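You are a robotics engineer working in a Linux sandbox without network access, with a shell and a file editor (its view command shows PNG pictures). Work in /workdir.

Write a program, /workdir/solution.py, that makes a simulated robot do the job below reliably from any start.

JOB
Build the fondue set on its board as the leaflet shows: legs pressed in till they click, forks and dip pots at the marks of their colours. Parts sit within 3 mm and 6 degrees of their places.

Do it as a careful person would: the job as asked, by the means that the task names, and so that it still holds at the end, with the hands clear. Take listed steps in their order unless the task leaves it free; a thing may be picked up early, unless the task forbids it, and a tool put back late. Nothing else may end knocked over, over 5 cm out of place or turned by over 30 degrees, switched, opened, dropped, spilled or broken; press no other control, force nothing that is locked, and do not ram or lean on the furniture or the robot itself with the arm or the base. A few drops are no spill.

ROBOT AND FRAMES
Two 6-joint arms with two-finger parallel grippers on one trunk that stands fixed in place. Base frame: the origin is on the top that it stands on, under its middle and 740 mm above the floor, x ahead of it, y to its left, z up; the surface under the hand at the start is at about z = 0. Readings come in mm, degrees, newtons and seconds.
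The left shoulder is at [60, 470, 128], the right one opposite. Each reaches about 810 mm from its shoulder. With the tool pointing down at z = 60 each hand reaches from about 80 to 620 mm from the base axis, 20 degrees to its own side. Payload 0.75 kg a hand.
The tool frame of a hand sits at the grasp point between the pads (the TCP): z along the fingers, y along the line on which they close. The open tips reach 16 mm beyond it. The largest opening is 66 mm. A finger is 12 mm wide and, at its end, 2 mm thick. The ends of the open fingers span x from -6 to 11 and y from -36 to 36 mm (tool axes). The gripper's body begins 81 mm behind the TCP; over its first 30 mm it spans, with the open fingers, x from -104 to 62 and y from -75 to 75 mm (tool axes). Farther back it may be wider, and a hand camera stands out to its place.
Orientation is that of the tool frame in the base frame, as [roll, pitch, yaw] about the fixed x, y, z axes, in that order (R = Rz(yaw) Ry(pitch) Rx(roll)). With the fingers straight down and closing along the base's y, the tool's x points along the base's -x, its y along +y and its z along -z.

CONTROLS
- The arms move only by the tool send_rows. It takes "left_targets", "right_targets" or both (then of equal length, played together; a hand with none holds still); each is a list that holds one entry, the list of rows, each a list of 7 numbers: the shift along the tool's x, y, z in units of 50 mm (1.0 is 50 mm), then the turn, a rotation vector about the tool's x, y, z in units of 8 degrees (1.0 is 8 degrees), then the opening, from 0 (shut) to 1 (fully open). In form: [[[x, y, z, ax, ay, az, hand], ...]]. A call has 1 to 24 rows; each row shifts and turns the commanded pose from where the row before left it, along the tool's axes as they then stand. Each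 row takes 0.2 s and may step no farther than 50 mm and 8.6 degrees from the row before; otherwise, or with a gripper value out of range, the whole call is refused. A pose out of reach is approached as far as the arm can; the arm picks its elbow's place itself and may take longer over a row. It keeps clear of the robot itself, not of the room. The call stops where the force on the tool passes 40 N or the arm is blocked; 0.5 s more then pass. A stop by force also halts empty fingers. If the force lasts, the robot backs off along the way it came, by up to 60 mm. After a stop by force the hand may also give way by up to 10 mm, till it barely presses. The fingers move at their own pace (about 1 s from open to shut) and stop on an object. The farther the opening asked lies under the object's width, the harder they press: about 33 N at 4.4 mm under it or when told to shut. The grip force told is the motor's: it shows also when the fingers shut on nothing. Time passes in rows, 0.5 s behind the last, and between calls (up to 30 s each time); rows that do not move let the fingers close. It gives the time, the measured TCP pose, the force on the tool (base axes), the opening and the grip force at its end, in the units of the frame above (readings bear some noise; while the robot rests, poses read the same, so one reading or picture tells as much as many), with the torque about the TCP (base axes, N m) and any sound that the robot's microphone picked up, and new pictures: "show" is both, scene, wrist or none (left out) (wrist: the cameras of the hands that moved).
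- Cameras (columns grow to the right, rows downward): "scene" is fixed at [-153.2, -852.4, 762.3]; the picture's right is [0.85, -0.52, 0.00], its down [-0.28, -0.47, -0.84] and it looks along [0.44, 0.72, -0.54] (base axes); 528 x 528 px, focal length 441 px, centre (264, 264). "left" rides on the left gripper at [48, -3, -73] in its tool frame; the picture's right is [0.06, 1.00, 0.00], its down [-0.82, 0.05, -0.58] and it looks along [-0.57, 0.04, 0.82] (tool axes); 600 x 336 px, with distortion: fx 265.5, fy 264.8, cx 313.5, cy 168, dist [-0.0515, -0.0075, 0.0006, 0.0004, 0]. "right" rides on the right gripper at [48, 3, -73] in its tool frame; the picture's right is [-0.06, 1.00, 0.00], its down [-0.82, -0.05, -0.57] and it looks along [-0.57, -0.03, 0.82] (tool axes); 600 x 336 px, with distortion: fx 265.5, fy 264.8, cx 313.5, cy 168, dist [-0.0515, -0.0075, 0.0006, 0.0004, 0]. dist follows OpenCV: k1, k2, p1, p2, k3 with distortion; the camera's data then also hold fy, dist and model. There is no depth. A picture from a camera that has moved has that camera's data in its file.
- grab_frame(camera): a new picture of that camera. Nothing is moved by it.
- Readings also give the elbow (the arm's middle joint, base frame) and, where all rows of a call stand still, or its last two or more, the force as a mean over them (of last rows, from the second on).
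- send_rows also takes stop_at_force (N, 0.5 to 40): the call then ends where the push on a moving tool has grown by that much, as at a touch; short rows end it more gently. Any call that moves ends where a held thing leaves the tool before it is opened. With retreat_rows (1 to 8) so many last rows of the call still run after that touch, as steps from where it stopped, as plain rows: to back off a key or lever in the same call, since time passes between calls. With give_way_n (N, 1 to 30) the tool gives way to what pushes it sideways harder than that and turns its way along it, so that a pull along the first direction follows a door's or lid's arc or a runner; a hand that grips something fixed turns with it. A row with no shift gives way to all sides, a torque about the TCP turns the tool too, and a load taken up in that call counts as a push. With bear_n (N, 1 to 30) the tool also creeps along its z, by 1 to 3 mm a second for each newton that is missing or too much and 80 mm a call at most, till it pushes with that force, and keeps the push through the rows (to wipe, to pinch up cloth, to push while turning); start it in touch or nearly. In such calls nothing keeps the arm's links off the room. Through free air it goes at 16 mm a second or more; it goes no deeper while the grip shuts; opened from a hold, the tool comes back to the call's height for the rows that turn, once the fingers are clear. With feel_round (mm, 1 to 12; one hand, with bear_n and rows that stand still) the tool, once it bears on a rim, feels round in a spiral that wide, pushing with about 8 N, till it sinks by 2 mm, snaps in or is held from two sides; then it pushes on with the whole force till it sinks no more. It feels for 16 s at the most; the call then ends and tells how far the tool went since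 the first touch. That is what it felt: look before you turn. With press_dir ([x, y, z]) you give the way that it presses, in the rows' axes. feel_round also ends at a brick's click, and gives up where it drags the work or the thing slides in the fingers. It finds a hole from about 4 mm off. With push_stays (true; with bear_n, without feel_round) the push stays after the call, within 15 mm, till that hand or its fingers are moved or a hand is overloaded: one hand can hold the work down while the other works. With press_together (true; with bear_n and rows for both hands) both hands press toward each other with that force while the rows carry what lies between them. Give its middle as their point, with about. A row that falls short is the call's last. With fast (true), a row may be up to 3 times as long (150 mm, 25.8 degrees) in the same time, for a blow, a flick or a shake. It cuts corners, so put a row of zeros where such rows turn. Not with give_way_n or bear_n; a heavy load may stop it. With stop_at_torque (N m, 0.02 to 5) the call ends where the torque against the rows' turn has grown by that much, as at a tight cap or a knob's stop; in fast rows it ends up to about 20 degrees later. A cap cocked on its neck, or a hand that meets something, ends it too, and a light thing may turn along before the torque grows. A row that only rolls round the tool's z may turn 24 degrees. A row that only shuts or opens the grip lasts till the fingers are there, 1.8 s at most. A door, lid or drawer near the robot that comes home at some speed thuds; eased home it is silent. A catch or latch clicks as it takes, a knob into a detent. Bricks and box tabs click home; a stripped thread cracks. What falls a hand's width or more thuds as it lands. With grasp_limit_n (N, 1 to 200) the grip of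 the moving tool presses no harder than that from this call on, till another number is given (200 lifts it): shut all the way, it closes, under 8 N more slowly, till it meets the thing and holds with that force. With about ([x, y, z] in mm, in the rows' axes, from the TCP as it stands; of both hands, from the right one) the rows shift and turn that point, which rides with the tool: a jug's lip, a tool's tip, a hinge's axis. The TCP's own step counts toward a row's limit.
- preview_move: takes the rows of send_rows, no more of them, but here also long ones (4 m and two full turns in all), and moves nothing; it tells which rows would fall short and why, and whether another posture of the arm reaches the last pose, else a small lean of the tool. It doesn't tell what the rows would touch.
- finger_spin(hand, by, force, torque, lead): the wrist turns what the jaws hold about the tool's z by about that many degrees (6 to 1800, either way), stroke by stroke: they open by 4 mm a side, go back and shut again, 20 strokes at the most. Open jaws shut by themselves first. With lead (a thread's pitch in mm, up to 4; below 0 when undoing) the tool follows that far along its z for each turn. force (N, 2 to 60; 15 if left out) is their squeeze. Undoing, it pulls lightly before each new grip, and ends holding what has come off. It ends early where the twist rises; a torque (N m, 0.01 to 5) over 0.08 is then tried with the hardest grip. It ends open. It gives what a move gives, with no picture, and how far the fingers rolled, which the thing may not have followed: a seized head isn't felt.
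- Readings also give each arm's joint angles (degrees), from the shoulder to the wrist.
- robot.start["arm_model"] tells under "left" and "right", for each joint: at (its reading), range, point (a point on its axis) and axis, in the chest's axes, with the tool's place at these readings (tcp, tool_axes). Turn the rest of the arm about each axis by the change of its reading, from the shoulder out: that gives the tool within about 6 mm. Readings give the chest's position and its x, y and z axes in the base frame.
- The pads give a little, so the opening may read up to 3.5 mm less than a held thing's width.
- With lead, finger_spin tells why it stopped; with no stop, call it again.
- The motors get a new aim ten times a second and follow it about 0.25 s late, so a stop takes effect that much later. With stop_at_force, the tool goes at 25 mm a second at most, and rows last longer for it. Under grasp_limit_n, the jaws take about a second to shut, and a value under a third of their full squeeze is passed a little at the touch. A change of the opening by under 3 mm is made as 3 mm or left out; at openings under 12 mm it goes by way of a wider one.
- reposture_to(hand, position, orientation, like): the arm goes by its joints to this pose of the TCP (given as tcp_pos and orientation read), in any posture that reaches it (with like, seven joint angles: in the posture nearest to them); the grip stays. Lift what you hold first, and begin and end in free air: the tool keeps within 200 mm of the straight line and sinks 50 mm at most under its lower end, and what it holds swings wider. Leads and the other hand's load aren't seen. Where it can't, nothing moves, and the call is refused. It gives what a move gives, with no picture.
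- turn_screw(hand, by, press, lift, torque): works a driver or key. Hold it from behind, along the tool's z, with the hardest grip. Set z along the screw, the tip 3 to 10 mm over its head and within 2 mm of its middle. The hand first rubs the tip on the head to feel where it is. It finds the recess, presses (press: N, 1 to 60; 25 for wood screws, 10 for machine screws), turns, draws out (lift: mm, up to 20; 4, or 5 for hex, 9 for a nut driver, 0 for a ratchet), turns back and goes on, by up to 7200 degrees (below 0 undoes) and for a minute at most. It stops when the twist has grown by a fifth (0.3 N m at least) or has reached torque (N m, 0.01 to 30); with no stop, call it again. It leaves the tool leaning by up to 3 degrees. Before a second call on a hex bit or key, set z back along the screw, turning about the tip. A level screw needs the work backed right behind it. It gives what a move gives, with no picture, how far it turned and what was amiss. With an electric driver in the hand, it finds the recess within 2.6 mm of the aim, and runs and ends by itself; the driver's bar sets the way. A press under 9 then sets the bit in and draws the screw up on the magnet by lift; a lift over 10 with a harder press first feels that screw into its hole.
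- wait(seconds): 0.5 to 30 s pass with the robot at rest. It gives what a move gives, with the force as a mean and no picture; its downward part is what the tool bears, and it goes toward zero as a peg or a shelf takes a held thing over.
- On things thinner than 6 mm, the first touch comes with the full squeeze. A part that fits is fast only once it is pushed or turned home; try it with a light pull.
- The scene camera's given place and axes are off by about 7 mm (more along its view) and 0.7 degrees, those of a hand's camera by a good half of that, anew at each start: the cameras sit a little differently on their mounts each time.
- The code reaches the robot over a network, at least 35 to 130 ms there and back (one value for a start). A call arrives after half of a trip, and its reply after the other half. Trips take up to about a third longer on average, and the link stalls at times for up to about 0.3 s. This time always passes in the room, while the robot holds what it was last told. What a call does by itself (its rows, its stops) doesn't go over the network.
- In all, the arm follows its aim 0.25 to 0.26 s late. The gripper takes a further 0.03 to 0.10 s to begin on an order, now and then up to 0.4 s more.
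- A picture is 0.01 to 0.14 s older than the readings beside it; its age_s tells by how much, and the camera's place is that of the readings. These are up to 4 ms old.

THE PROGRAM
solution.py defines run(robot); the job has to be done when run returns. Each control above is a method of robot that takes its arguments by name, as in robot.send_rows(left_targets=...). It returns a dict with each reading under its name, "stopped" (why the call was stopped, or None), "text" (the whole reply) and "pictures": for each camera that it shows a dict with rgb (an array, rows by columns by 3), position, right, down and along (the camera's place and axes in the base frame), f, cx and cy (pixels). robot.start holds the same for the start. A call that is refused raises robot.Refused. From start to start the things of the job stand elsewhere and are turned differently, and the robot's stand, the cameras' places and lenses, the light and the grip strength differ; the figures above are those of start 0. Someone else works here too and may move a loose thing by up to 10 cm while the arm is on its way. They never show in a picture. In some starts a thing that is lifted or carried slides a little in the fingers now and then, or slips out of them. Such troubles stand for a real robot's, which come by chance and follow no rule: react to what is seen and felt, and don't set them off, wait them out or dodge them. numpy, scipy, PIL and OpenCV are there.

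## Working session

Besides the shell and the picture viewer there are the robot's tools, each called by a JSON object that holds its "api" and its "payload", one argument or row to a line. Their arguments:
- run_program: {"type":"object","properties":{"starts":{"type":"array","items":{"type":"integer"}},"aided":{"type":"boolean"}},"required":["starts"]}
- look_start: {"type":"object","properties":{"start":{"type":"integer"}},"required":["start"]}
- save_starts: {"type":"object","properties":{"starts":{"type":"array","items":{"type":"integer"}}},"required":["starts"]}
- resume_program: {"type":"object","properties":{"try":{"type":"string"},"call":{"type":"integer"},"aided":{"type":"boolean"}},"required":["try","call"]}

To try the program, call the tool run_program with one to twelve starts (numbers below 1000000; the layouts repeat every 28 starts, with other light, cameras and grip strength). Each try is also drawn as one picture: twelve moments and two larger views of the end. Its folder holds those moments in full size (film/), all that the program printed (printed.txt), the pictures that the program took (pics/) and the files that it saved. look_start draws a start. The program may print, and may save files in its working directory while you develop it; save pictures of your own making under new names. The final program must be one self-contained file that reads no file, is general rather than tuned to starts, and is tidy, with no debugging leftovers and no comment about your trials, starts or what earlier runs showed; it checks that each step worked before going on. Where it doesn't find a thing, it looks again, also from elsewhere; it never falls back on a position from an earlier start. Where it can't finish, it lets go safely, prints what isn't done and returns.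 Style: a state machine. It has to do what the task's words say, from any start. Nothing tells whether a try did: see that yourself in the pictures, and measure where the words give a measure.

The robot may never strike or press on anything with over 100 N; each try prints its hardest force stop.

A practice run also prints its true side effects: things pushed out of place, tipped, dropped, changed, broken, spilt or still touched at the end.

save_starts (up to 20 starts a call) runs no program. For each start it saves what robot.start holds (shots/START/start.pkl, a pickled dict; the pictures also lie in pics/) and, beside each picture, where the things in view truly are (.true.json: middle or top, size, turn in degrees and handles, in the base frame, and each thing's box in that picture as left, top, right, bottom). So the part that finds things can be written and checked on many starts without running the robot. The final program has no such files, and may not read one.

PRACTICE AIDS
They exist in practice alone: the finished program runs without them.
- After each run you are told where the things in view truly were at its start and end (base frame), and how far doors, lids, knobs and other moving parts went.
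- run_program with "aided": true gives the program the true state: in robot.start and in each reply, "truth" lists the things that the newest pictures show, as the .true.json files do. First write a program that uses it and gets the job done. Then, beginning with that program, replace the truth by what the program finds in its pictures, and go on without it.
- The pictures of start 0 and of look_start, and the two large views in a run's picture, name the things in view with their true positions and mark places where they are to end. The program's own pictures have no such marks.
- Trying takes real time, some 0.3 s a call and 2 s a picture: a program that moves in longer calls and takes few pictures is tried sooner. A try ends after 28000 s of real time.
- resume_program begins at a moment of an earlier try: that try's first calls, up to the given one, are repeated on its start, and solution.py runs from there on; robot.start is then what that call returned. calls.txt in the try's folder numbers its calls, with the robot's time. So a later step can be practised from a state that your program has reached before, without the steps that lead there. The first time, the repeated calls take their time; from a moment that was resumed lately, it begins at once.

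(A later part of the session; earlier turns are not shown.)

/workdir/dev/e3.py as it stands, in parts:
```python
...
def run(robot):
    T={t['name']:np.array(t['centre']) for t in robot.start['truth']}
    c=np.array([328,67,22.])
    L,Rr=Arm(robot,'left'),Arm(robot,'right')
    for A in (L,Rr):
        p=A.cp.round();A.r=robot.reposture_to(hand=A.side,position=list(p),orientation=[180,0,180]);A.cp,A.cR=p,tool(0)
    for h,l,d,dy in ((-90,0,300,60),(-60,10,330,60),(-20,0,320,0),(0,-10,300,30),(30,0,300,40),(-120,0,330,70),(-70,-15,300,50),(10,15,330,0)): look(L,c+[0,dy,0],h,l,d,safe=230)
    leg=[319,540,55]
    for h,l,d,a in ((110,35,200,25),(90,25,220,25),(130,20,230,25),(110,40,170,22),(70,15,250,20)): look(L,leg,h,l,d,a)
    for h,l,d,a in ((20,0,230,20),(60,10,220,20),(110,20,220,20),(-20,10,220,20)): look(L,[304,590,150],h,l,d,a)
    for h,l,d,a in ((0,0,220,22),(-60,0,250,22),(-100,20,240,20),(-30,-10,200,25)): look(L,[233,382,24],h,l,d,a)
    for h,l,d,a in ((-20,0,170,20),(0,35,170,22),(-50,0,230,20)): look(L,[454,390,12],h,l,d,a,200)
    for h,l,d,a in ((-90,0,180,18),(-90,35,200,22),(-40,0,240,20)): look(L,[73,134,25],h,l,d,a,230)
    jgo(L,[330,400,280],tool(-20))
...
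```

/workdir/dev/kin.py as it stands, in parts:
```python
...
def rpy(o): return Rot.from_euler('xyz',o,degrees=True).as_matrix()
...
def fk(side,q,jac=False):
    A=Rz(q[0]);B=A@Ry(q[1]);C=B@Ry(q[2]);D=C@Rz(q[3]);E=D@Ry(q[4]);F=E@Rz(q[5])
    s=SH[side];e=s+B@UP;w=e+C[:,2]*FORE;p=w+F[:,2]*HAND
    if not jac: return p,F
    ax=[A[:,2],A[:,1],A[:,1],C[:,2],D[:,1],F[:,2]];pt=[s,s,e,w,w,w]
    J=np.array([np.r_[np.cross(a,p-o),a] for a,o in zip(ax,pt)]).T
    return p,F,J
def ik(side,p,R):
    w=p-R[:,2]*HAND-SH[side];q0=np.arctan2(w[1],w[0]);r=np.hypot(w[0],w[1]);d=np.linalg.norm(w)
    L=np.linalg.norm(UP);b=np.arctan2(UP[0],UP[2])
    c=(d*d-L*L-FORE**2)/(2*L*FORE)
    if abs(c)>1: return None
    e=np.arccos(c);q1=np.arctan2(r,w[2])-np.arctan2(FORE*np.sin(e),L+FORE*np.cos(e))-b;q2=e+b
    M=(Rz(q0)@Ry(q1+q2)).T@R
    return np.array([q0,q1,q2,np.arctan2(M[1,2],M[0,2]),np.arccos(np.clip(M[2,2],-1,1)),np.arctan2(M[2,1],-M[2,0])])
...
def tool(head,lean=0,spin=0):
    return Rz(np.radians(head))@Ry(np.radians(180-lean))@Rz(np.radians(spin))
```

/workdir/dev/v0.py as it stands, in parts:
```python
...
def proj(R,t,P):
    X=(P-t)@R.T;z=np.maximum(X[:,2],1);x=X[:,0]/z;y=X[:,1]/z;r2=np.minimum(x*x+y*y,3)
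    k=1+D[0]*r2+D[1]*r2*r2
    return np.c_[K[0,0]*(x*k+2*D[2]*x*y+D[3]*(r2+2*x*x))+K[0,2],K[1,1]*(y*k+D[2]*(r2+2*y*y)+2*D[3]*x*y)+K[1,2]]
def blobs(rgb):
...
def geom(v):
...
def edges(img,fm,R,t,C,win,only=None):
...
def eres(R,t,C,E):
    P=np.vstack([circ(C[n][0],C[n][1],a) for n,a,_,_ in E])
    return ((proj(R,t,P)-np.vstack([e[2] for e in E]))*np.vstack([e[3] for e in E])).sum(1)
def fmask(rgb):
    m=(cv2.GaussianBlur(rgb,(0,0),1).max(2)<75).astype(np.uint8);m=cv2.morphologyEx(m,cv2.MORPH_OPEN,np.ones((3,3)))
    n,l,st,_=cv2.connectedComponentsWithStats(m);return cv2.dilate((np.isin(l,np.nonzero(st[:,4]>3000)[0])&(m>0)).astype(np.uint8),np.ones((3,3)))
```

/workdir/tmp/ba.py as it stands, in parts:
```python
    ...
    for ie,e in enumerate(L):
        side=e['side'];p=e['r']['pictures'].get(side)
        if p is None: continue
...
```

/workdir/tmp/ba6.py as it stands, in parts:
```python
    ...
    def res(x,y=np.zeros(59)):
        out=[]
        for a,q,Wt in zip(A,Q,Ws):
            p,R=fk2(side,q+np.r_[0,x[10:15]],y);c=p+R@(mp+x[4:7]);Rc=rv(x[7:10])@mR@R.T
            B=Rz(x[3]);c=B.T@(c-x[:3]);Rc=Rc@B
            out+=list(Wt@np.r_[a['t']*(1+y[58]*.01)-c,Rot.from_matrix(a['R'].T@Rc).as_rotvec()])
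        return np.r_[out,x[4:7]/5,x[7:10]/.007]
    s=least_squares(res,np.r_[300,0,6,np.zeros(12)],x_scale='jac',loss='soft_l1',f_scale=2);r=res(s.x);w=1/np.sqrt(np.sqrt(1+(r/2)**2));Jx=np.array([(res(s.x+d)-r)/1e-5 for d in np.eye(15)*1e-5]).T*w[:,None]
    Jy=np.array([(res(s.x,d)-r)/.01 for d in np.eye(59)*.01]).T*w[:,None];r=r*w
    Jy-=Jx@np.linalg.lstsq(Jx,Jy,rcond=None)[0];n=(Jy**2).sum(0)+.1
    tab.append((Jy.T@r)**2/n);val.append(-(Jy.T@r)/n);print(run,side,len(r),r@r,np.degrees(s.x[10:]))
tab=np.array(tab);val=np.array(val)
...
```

```bash
cd /workdir; sed -i 's/p,R=fk2(side,q+np.r_\[0,x\[10:15\]\],y)/p,R=fk2(side,q+np.r_[0,x[10:15]],y+np.r_[0,0,0,x[15:17]*100,np.zeros(54)])/; s/np.zeros(12)\],x_scale/np.zeros(14)],x_scale/; s/np.eye(15)/np.eye(17)/; s/np.degrees(s.x\[10:\]))/s.x[:3],np.degrees(s.x[3]).round(2),s.x[4:7],np.degrees(s.x[7:]))/' tmp/ba6.py; python3 tmp/ba6.py
```

```text
005_start3 left 156 59.155243289824504 [322.9   55.81   7.02] 0.81 [-4.87 -0.79  2.5 ] [ 0.07 -0.29 -0.21  0.15  0.08  2.7   0.64  2.59  0.11 -0.23]
005_start3 right 108 23.06530140135685 [314.33  54.58   6.2 ] 0.52 [-1.44  3.63 -4.19] [ 0.45 -0.1  -0.05 -0.19 -0.34  1.95  0.56 -0.04  0.01  0.31]
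005_start10 left 180 84.09077631262163 [331.81 -42.54   8.03] 1.04 [ 3.37 -3.03 -4.12] [ 0.31 -0.35 -0.26 -0.23 -0.02  3.46 -0.76  3.21  0.47 -0.05]
005_start10 right 150 14.107368407338013 [323.52 -50.21   8.29] -0.05 [ 1.45 -1.69 -0.92] [-0.25 -0.1  -0.08 -0.25 -0.18 -0.27 -0.63  2.2  -0.09  0.24]
005_start23 left 138 69.66941463136611 [335.37  58.02   6.58] 1.16 [ 2.3  -1.23 -6.92] [-0.06 -0.19 -0.14  0.27  0.21  3.71 -2.62  0.76  0.35 -0.5 ]
005_start23 right 144 15.894695021893883 [314.87  50.6    7.5 ] 0.1 [ 0.89  2.78 -1.5 ] [ 0.08 -0.01  0.01  0.09 -0.39  0.27  1.86 -0.65 -0.11  0.1 ]
Aty [0. 5. 2. 0. 1. 0.] [ 0.12  1.54 -0.73  0.24  0.37 -0.46]
Bty [0. 5. 2. 0. 1. 0.] [ 0.12  1.54 -0.73  0.24  0.37 -0.46]
Cty [0. 5. 2. 0. 1. 0.] [ 0.12  1.54 -0.73  0.24  0.37 -0.46]
grav4 [1. 2. 2. 0. 1. 0.] [-0.29  0.74 -0.54  0.03 -0.39  0.21]
Cry [0. 1. 5. 0. 0. 0.] [ 0.01  0.3   0.48  0.03 -0.03 -0.16]
Arx [1. 2. 0. 0. 1. 0.] [-0.11 -0.31  0.07 -0.08 -0.11  0.13]
sin5 [0. 0. 5. 0. 0. 0.] [-0.   -0.02 -0.14 -0.01 -0.04  0.03]
Ctx [0. 1. 5. 0. 0. 0.] [-0.04 -0.8  -1.4  -0.07  0.07  0.39]
Ery [0. 0. 3. 0. 1. 0.] [-0.18 -0.06 -0.6  -0.07 -0.22  0.3 ]
Etx [0. 0. 3. 0. 1. 0.] [ 0.34  0.11  1.15  0.13  0.43 -0.57]
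scale [3. 1. 1. 0. 0. 0.] [ 0.18 -0.16  0.09  0.03  0.05 -0.02]
Btz [2. 2. 0. 0. 0. 0.] [-0.44  0.58 -0.07  0.21  0.09  0.09]
```

```bash
cd /workdir
cat > tmp/t.py <<'E'
import sys;sys.path.insert(0,'dev')
from kin import *
import pickle,cv2
np.set_printoptions(precision=2,suppress=True,linewidth=200)
L=pickle.load(open('runs/006_start0/log.pkl','rb'))
for side in ('left','right'):
  S=[e for e in L if e['side']==side]
  E=[];T=[];F=[];JJ=[];tag=[];QC=[];Q=[]
  for e in S:
    r=e['r'];qc=ik(side,e['cp'],e['cR']);q=ik(side,np.array(r[side+'_tcp_pos']),rpy(r[side+'_orientation']))
    _,_,J=fk(side,q,True);J[:3]/=1000;f=np.r_[r.get(side+'_mean force',r[side+'_force']),r[side+'_ft_torque']]
    E.append(qc-q);F.append(f);JJ.append(J);tag.append(isinstance(e.get('tag'),str));QC.append(qc);Q.append(q)
  E,F,JJ,tag,QC,Q=map(np.array,(E,F,JJ,tag,QC,Q))
  for name,sel in (('stairs',tag),('all',~tag)):
    T=np.einsum('nij,ni->nj',JJ[:,:3,:3],F[:,:3])[sel];T6=np.einsum('nij,ni->nj',JJ,F)[sel];X=np.c_[E[sel],np.ones(sel.sum())]
    for nm,Y in (('Jp3',T),('J6',T6)):
        c=np.linalg.lstsq(X,Y,rcond=None)[0];print(side,name,nm,'res',(Y-X@c).std(0),'sd',Y.std(0));print(c.T.round(1))
  if side=='left':
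    for i in np.nonzero(~tag)[0][1:30]:
        q=Q[i];print(np.sign(QC[i]-QC[i-1]).astype(int),np.degrees(E[i]),'r2 %.0f r3 %.0f'%(306*np.sin(q[1]+.196)+300*np.sin(q[1]+q[2]),300*np.sin(q[1]+q[2])))
E
python3 tmp/t.py | cut -c1-130 | grep -v -A0 xxxx | awk 'NR<=13 || NR>26 && NR<=56'
```

```text
left stairs Jp3 res [0.18 0.28 0.66] sd [0.21 1.04 1.25]
[[  33.3    1.6  -14.6   -6.   -15.5    0.5   -0.1]
 [ -48.8  -40.4  -86.5  -20.2  -57.8   35.4   -0.8]
 [-132.3   58.4 -226.2   -6.  -235.4   58.8   -0.9]]
left stairs J6 res [0.17 0.17 0.54 0.12 0.19 0.02] sd [0.2  1.08 1.23 0.16 0.41 0.02]
[[  29.6    1.4  -13.9   -5.2  -14.9    1.6   -0.1]
 [ -37.   -46.5  -84.6  -22.9  -49.1   22.    -0.9]
 [-120.5   52.2 -224.3   -8.7 -226.6   45.4   -1. ]
 [   2.4   -1.1  -11.6  -10.2  -11.8    4.3   -0.1]
 [ -41.4   57.7  -82.     8.  -101.1    0.4   -0.1]
 [   3.9    0.2   -0.8   -0.6   -0.5   -1.1   -0. ]]
left all Jp3 res [0.31 0.62 1.33] sd [0.34 1.2  2.87]
[[ -40.3    0.2   -9.5  -26.1   -5.9   -6.4   -0.1]
[0 0 0 0 0 0] [-0.06 -1.54 -0.12 -0.16 -0.14 -0.19] r2 296 r3 300
[-1  1 -1  1  1 -1] [-0.21 -0.07 -0.87  0.1   0.22 -0.1 ] r2 429 r3 298
[ 1  1 -1 -1  1 -1] [ 0.1  -0.23 -0.65 -0.32 -0.05 -0.31] r2 465 r3 297
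[ 0 -1  0  1  0  1] [ 0.08 -0.29 -0.52 -0.32 -0.13 -0.31] r2 465 r3 297
[-1 -1  1  1 -1 -1] [-0.04 -2.4  -0.   -0.03 -0.1  -0.24] r2 461 r3 299
[ 0 -1  1  1 -1  0] [-0.02 -2.22 -0.29 -0.04  0.11 -0.22] r2 460 r3 299
[ 0  1 -1 -1  1  0] [-0.02 -2.15 -0.87 -0.03  0.52 -0.22] r2 460 r3 299
[ 1 -1  1 -1  1  1] [ 0.15 -2.34  0.2  -0.15 -0.13  0.44] r2 419 r3 299
[0 0 0 0 0 0] [ 0.14 -2.32  0.2  -0.15 -0.16  0.44] r2 419 r3 299
[-1  1 -1  1  1 -1] [-0.19 -0.27 -0.51  0.15  0.22 -0.35] r2 486 r3 294
[0 0 0 0 0 1] [-0.18 -0.3  -0.44  0.15  0.18 -0.34] r2 486 r3 294
[-1 -1  1  1 -1 -1] [-0.09 -2.34 -0.02  0.24 -0.04 -0.05] r2 455 r3 300
[ 0 -1  1 -1 -1 -1] [-0.12 -2.28 -0.21  0.24  0.08 -0.04] r2 455 r3 300
[ 0  1 -1  1  1  1] [-0.08 -1.39 -0.63  0.27  0.14  0.2 ] r2 452 r3 296
[ 1 -1  1  1  1 -1] [ 0.2  -1.69 -0.08  0.33  0.33  0.08] r2 361 r3 300
[-1  1  1 -1 -1 -1] [ 0.03  0.    0.01 -0.16 -0.27 -0.06] r2 352 r3 268
[ 1 -1 -1  1  1  1] [ 0.04 -1.68 -0.91  0.29  0.25  0.22] r2 361 r3 299
[-1 -1  1 -1 -1  1] [-0.31 -1.53  0.03  0.25 -0.15  0.18] r2 289 r3 300
[-1  1  1 -1 -1 -1] [ 0.12  0.16 -0.03  0.09 -0.06  0.14] r2 280 r3 282
[-1 -1 -1  1  1  1] [ 0.15 -1.56 -0.62  0.28  0.19  0.14] r2 289 r3 300
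[ 1  1 -1 -1  1 -1] [ 0.02 -0.01 -0.71  0.23  0.25 -0.22] r2 367 r3 299
[ 0  1  1 -1 -1 -1] [ 0.02  0.05 -0.01 -0.23 -0.12 -0.09] r2 366 r3 291
[ 1 -1 -1  1  1  1] [ 0.06 -1.59 -1.08  0.29  0.41  0.12] r2 375 r3 300
[-1 -1  1  1  1  1] [-0.1  -1.69 -0.1   0.43  0.18  0.52] r2 353 r3 299
[ 0  1  1 -1 -1 -1] [-0.05  0.1  -0.03  0.09  0.13 -0.  ] r2 344 r3 255
right stairs Jp3 res [0.24 0.91 1.53] sd [0.29 1.78 2.32]
[[-122.2   -1.3   14.4  -22.    32.     7.    -0.3]
 [  44.   -18.7 -160.9 -100.2 -288.7  -67.6   -1.4]
 [  82.8   95.4 -273.4 -159.9 -544.5 -117.3    0.1]]
right stairs J6 res [0.24 0.74 1.35 0.1  0.73 0.02] sd [0.28 1.67 2.17 0.13 1.31 0.03]
```

```bash
cd /workdir; mkdir -p src; cat > src/10_geom.py <<'E'
"""Builds the fondue set on its board, in the order of the leaflet.

All planning is done in the board's frame: the origin lies on the table under the
middle of the burner's recess, x points to the far side, y to the fork bridge, z up.
Each arm is calibrated against the marks on the board with its own hand camera.
Lengths are in mm; angles are in radians unless a name or a call says degrees.
"""
from dataclasses import dataclass, field

import cv2
import numpy as np
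from scipy.spatial.transform import Rotation

rad, deg, norm = np.radians, np.degrees, np.linalg.norm
EX, EY, EZ = np.eye(3)


# ---------------------------------------------------------------- poses

def turn(vector):
    return cv2.Rodrigues(np.asarray(vector, float))[0]


def turn_vector(matrix):
    return Rotation.from_matrix(matrix).as_rotvec()


def pose(position=(0, 0, 0), axes=None):
    out = np.eye(4)
    out[:3, 3] = position
    if axes is not None:
        out[:3, :3] = axes
    return out


def upright(x, y, z=0.0, yaw=0.0):
    return pose((x, y, z), turn(yaw * EZ))


def inverse(frame):
    return pose(-frame[:3, :3].T @ frame[:3, 3], frame[:3, :3].T)


def apply(frame, points):
    return np.asarray(points, float) @ frame[:3, :3].T + frame[:3, 3]


def nudged(frame, twist):
    """The frame shifted by twist[:3] and turned about its own origin by twist[3:]."""
    return pose(frame[:3, 3] + twist[:3], turn(twist[3:]) @ frame[:3, :3])


def shifted(frame, shift):
    return pose(frame[:3, 3] + shift, frame[:3, :3])


def twist_between(start, end):
    return np.r_[end[:3, 3] - start[:3, 3], turn_vector(end[:3, :3] @ start[:3, :3].T)]


def spread(*sigmas):
    """Covariance of a twist from three lengths and three angles in degrees."""
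    return np.diag(np.r_[sigmas[:3], rad(sigmas[3:])] ** 2)


def wrap(angle):
    return (angle + np.pi) % (2 * np.pi) - np.pi


def yaw_of(frame):
    return np.arctan2(frame[1, 0], frame[0, 0])


def tilt_of(frame):
    return np.arccos(np.clip(frame[2, 2], -1, 1))


def polar(angle, radius=1.0):
    angle = np.asarray(angle, float)
    return radius * np.stack([np.cos(angle), np.sin(angle), 0 * angle], -1)


def tool_axes(heading, lean=0.0):
    """Fingers down, the camera facing `heading`, the tips swung forward by `lean`."""
    return turn(heading * EZ) @ turn((np.pi - lean) * EY)


# ---------------------------------------------------------------- arm kinematics

UPPER_ARM, FOREARM, HAND = np.array([59.55, 0.0, 300.0]), 300.0, 199.7
JOINT_LOW = rad([-170, -100, 21, -120, 15, -168])
JOINT_HIGH = rad([170, 67, 170, 120, 122, 168])


def forward(q):
    """Tool pose in the shoulder's frame and its Jacobian."""
    waist = turn(q[0] * EZ)
    upper = waist @ turn(q[1] * EY)
    fore = upper @ turn(q[2] * EY)
    rolled = fore @ turn(q[3] * EZ)
    hand = rolled @ turn(q[4] * EY) @ turn(q[5] * EZ)
    elbow = upper @ UPPER_ARM
    wrist = elbow + FOREARM * fore[:, 2]
    tcp = wrist + HAND * hand[:, 2]
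    axes = np.array([EZ, waist[:, 1], waist[:, 1], fore[:, 2], rolled[:, 1], hand[:, 2]])
    levers = tcp - np.array([0 * elbow, 0 * elbow, elbow, wrist, wrist, wrist])
    return pose(tcp, hand), np.vstack([np.cross(axes, levers).T, axes.T])


def backward(tool):
    """Elbow-up joint angles for a tool pose in the shoulder's frame, stretched if too far."""
    wrist = tool[:3, 3] - HAND * tool[:3, 2]
    upper, kink = norm(UPPER_ARM), np.arctan2(UPPER_ARM[0], UPPER_ARM[2])
    bend = np.arccos(np.clip((wrist @ wrist - upper ** 2 - FOREARM ** 2) / (2 * upper * FOREARM), -1, 1))
    waist = np.arctan2(wrist[1], wrist[0])
    shoulder = (np.arctan2(np.hypot(*wrist[:2]), wrist[2]) - kink
                - np.arctan2(FOREARM * np.sin(bend), upper + FOREARM * np.cos(bend)))
    rest = (turn(waist * EZ) @ turn((shoulder + bend + kink) * EY)).T @ tool[:3, :3]
    return np.array([waist, shoulder, bend + kink, np.arctan2(rest[1, 2], rest[0, 2]),
                     np.arccos(np.clip(rest[2, 2], -1, 1)), np.arctan2(rest[2, 1], -rest[2, 0])])


def within_limits(q):
    return bool((q > JOINT_LOW).all() and (q < JOINT_HIGH).all())

E
cat > tmp/cal6.py <<'E'
# calibrates run 006 offline with the quick tools, saves camera poses for all pictures
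import sys;sys.path.insert(0,'dev')
from v0 import *
import pickle
np.set_printoptions(precision=2,suppress=True,linewidth=200)
v=np.array([50,175,124.4,135,155,66,0,68,14.9,4.72,31.05,8.8,4,31,25.15]);C=geom(v)
def pose(x,R0,t0): return Rot.from_rotvec(x[:3]).as_matrix()@R0,t0+x[3:6]
def rv(x): return Rot.from_rotvec(x).as_matrix()
L=pickle.load(open('runs/006_start0/log.pkl','rb'));OUT={}
for side in ('left','right'):
    I=[i for i,e in enumerate(L) if e['side']==side and side in e['r']['pictures']]
    P={i:(np.array(L[i]['r'][side+'_tcp_pos']),rpy(L[i]['r'][side+'_orientation'])) for i in I}
    pic={i:L[i]['r']['pictures'][side] for i in I}
    R0={i:Rot.from_matrix([pic[i]['right'],pic[i]['down'],pic[i]['along']]).as_matrix() for i in I}
    mp=np.mean([P[i][1].T@(pic[i]['position']-P[i][0]) for i in I],0);mR=Rot.from_matrix([R0[i]@P[i][1] for i in I]).mean().as_matrix()
    Q={i:ik(side,pic[i]['position']-R0[i].T@mR@mp,R0[i].T@mR) for i in I}
    def cam(x,q):
        p,R=fk(side,q+np.r_[0,x[12:17]]);c=p+R@(mp+x[6:9]);Rc=rv(x[9:12])@mR@R.T;B=rv(x[3:6])
        return Rc@B,B.T@(c-x[:3])
    x=np.r_[328,67,8,np.zeros(14)];M={}
    for rnd in range(3):
      for i in I:
        rgb=pic[i]['rgb'];R,t=cam(x,Q[i]);Ra,ta=R,t
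        if rnd==0:
            if I.index(i)>6: continue
            B=blobs(rgb);names=[n for n in C if n[0] in 'dr'];PP=np.array([C[n][0] for n in names],float);best=None;U=proj(R,t,PP)
            for k,n in enumerate(names):
              for b in B:
                if b[0]!=C[n][2] or np.hypot(*(U[k]-b[1:3]))>110: continue
                R,t=Ra,ta;u=U+(b[1:3]-U[k])
                for tol in (22,12,4):
                    m=[]
                    for j,n2 in enumerate(names):
                        cand=[(np.hypot(*(u[j]-bb[1:3])),bb) for bb in B if bb[0]==C[n2][2]]
                        if cand and min(cand)[0]<tol: m.append((j,min(cand)[1][1:3]))
                    if len(m)<2: break
                    idx=[a for a,_ in m];uv=np.array([a for _,a in m])
                    s=least_squares(lambda x:np.r_[(proj(*pose(x,Ra,ta),PP[idx])-uv).ravel(),x[:3]/.1,x[3:]/25],np.zeros(6),x_scale=[.01]*3+[3]*3)
                    R,t=pose(s.x,Ra,ta);u=proj(R,t,PP)
                else:
                    if best is None or len(m)*10-s.cost>best[0]: best=(len(m)*10-s.cost,R,t,len(m))
            if best is None or best[3]<4: continue
            _,R,t,_=best
        f=cv2.GaussianBlur(rgb.astype(np.float32),(0,0),.6);fm=fmask(rgb);M.pop(i,None)
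        try:
          for win,only,fs in ((8,'dr',2),(6,'drk',2),(4,'drk',1),(3,None,.6),(2,None,.4))[0 if rnd<2 else 2:]:
            E=edges(f,fm,R,t,C,win,only);s=least_squares(lambda x:eres(*pose(x,R,t),C,E),np.zeros(6),x_scale=[.01]*3+[3]*3,loss='cauchy',f_scale=fs);R,t=pose(s.x,R,t)
        except Exception: continue
        cov=np.linalg.pinv(s.jac.T@s.jac)*.25
        if np.median(abs(s.fun))<.4 and len(s.fun)>80 and np.sqrt(np.diag(cov)[3:]).max()<1.5: M[i]=(R,t,cov)
      def res(x):
        out=[]
        for i,(R,t,cov) in M.items():
            Rc,c=cam(x,Q[i]);p,Rt,J=fk(side,Q[i],True);J[:3]+=np.cross(J[3:].T,Rt@mp).T
            S=J@np.diag(np.radians([.04,.04,.04,.08,.08,.08])**2)@J.T;A=np.zeros((6,6));A[:3,3:]=np.eye(3);A[3:,:3]=-R.T;S+=A@cov@A.T
            out+=list(np.linalg.solve(np.linalg.cholesky(S),np.r_[t-c,Rot.from_matrix(R.T@Rc).as_rotvec()]))
        return np.r_[out,(x[2]-8)/2,x[3:5]/.006,x[6:9]/4,x[9:12]/.007,x[12:14]/.005]
      s=least_squares(res,x,x_scale='jac',loss='soft_l1');x=s.x;print(side,len(M),round(s.cost,1),x[:3],np.degrees(x[3:6]),x[6:9],np.degrees(x[9:]))
    for i in I:
        R,t=M[i][:2] if i in M else cam(x,Q[i]);OUT[i]=dict(R=R,t=t+[0,0,8],rgb=pic[i]['rgb'],side=side,mR=rv(x[9:12])@mR,mp=mp+x[6:9],gap=L[i]['r'][side+'_finger_gap'],fit=i in M)
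pickle.dump(OUT,open('tmp/v6.pkl','wb'))
E
python3 tmp/cal6.py
```

```text
left 5 3.2 [321.95  42.88   7.03] [-0.08 -0.04 -1.1 ] [-5.04  0.17  4.07] [-0.16 -0.07 -0.05 -0.12 -0.21 -2.91 -2.25 -1.96]
left 11 9.7 [323.92  43.5    7.64] [ 0.04 -0.22 -0.89] [-5.13 -0.03  3.82] [-0.14 -0.07 -0.05 -0.03 -0.41 -2.69 -2.14 -2.17]
left 11 9.4 [323.87  43.52   7.55] [ 0.05 -0.21 -0.89] [-5.14 -0.02  3.8 ] [-0.15 -0.07 -0.05 -0.02 -0.4  -2.69 -2.15 -2.17]
right 1 0.4 [319.45  64.36   7.36] [ 0.06 -0.02  1.07] [-0.4   0.06 -3.03] [ 0.01  0.    0.   -0.09 -0.07  2.48 -1.14 -6.86]
right 10 10.7 [315.78  56.46   7.04] [0.14 0.3  0.79] [ 7.71 -1.95 -5.39] [ 0.15 -0.02 -0.03 -0.04  0.12  2.79 -1.18 -6.64]
right 10 10.9 [315.75  56.43   6.99] [0.14 0.3  0.79] [ 7.72 -1.92 -5.35] [ 0.15 -0.01 -0.03 -0.04  0.13  2.79 -1.17 -6.65]
```

```bash
cd /workdir; ls; ls dev src tmp runs | head -150; cat src/10_geom.py
```

```text
dev
pics
runs
shots
solution.py
src
start0
tmp
dev:
base.py
e2.py
e3.py
kin.py
mont.py
v0.py

runs:
002_start1
004_start9
005_start10
005_start23
005_start3
006_start0

src:
10_geom.py

tmp:
a.png
all.pkl
all2.pkl
b.png
ba.py
ba2.py
ba3.py
ba4.py
ba5.py
ba6.py
boards.pkl
c002.png
c005.png
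c006.png
c007.png
c010.png
c013.png
c014.png
c017.png
c020.png
c023.png
c026.png
c029.png
c032.png
c035.png
c036.png
c037.png
c038.png
c041.png
c044.png
c047.png
c050.png
c053.png
c056.png
c059.png
c062.png
c065.png
c068.png
c137.png
c138.png
c139.png
c140.png
c141.png
c142.png
c143.png
c144.png
c147.png
c150.png
c153.png
c156.png
c159.png
c162.png
c165.png
c168.png
c171.png
c174.png
c177.png
c247.png
c248.png
c249.png
c250.png
c251.png
cal6.py
g.py
good.pkl
m0.png
m12.png
m16.png
m4.png
m8.png
mont.py
t.py
v6.pkl
"""Builds the fondue set on its board, in the order of the leaflet.

All planning is done in the board's frame: the origin lies on the table under the
middle of the burner's recess, x points to the far side, y to the fork bridge, z up.
Each arm is calibrated against the marks on the board with its own hand camera.
Lengths are in mm; angles are in radians unless a name or a call says degrees.
"""
from dataclasses import dataclass, field

import cv2
import numpy as np
from scipy.spatial.transform import Rotation

rad, deg, norm = np.radians, np.degrees, np.linalg.norm
EX, EY, EZ = np.eye(3)


# ---------------------------------------------------------------- poses

def turn(vector):
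    return cv2.Rodrigues(np.asarray(vector, float))[0]


def turn_vector(matrix):
    return Rotation.from_matrix(matrix).as_rotvec()


def pose(position=(0, 0, 0), axes=None):
    out = np.eye(4)
    out[:3, 3] = position
    if axes is not None:
        out[:3, :3] = axes
    return out


def upright(x, y, z=0.0, yaw=0.0):
    return pose((x, y, z), turn(yaw * EZ))


def inverse(frame):
    return pose(-frame[:3, :3].T @ frame[:3, 3], frame[:3, :3].T)


def apply(frame, points):
    return np.asarray(points, float) @ frame[:3, :3].T + frame[:3, 3]


def nudged(frame, twist):
    """The frame shifted by twist[:3] and turned about its own origin by twist[3:]."""
    return pose(frame[:3, 3] + twist[:3], turn(twist[3:]) @ frame[:3, :3])


def shifted(frame, shift):
    return pose(frame[:3, 3] + shift, frame[:3, :3])


def twist_between(start, end):
    return np.r_[end[:3, 3] - start[:3, 3], turn_vector(end[:3, :3] @ start[:3, :3].T)]


def spread(*sigmas):
    """Covariance of a twist from three lengths and three angles in degrees."""
    return np.diag(np.r_[sigmas[:3], rad(sigmas[3:])] ** 2)


def wrap(angle):
    return (angle + np.pi) % (2 * np.pi) - np.pi


def yaw_of(frame):
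    return np.arctan2(frame[1, 0], frame[0, 0])


def tilt_of(frame):
    return np.arccos(np.clip(frame[2, 2], -1, 1))


def polar(angle, radius=1.0):
    angle = np.asarray(angle, float)
    return radius * np.stack([np.cos(angle), np.sin(angle), 0 * angle], -1)


def tool_axes(heading, lean=0.0):
    """Fingers down, the camera facing `heading`, the tips swung forward by `lean`."""
    return turn(heading * EZ) @ turn((np.pi - lean) * EY)


# ---------------------------------------------------------------- arm kinematics

UPPER_ARM, FOREARM, HAND = np.array([59.55, 0.0, 300.0]), 300.0, 199.7
JOINT_LOW = rad([-170, -100, 21, -120, 15, -168])
JOINT_HIGH = rad([170, 67, 170, 120, 122, 168])


def forward(q):
    """Tool pose in the shoulder's frame and its Jacobian."""
    waist = turn(q[0] * EZ)
    upper = waist @ turn(q[1] * EY)
    fore = upper @ turn(q[2] * EY)
    rolled = fore @ turn(q[3] * EZ)
    hand = rolled @ turn(q[4] * EY) @ turn(q[5] * EZ)
    elbow = upper @ UPPER_ARM
    wrist = elbow + FOREARM * fore[:, 2]
    tcp = wrist + HAND * hand[:, 2]
    axes = np.array([EZ, waist[:, 1], waist[:, 1], fore[:, 2], rolled[:, 1], hand[:, 2]])
    levers = tcp - np.array([0 * elbow, 0 * elbow, elbow, wrist, wrist, wrist])
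    return pose(tcp, hand), np.vstack([np.cross(axes, levers).T, axes.T])


def backward(tool):
    """Elbow-up joint angles for a tool pose in the shoulder's frame, stretched if too far."""
    wrist = tool[:3, 3] - HAND * tool[:3, 2]
    upper, kink = norm(UPPER_ARM), np.arctan2(UPPER_ARM[0], UPPER_ARM[2])
    bend = np.arccos(np.clip((wrist @ wrist - upper ** 2 - FOREARM ** 2) / (2 * upper * FOREARM), -1, 1))
    waist = np.arctan2(wrist[1], wrist[0])
    shoulder = (np.arctan2(np.hypot(*wrist[:2]), wrist[2]) - kink
                - np.arctan2(FOREARM * np.sin(bend), upper + FOREARM * np.cos(bend)))
    rest = (turn(waist * EZ) @ turn((shoulder + bend + kink) * EY)).T @ tool[:3, :3]
    return np.array([waist, shoulder, bend + kink, np.arctan2(rest[1, 2], rest[0, 2]),
                     np.arccos(np.clip(rest[2, 2], -1, 1)), np.arctan2(rest[2, 1], -rest[2, 0])])


def within_limits(q):
    return bool((q > JOINT_LOW).all() and (q < JOINT_HIGH).all())
```

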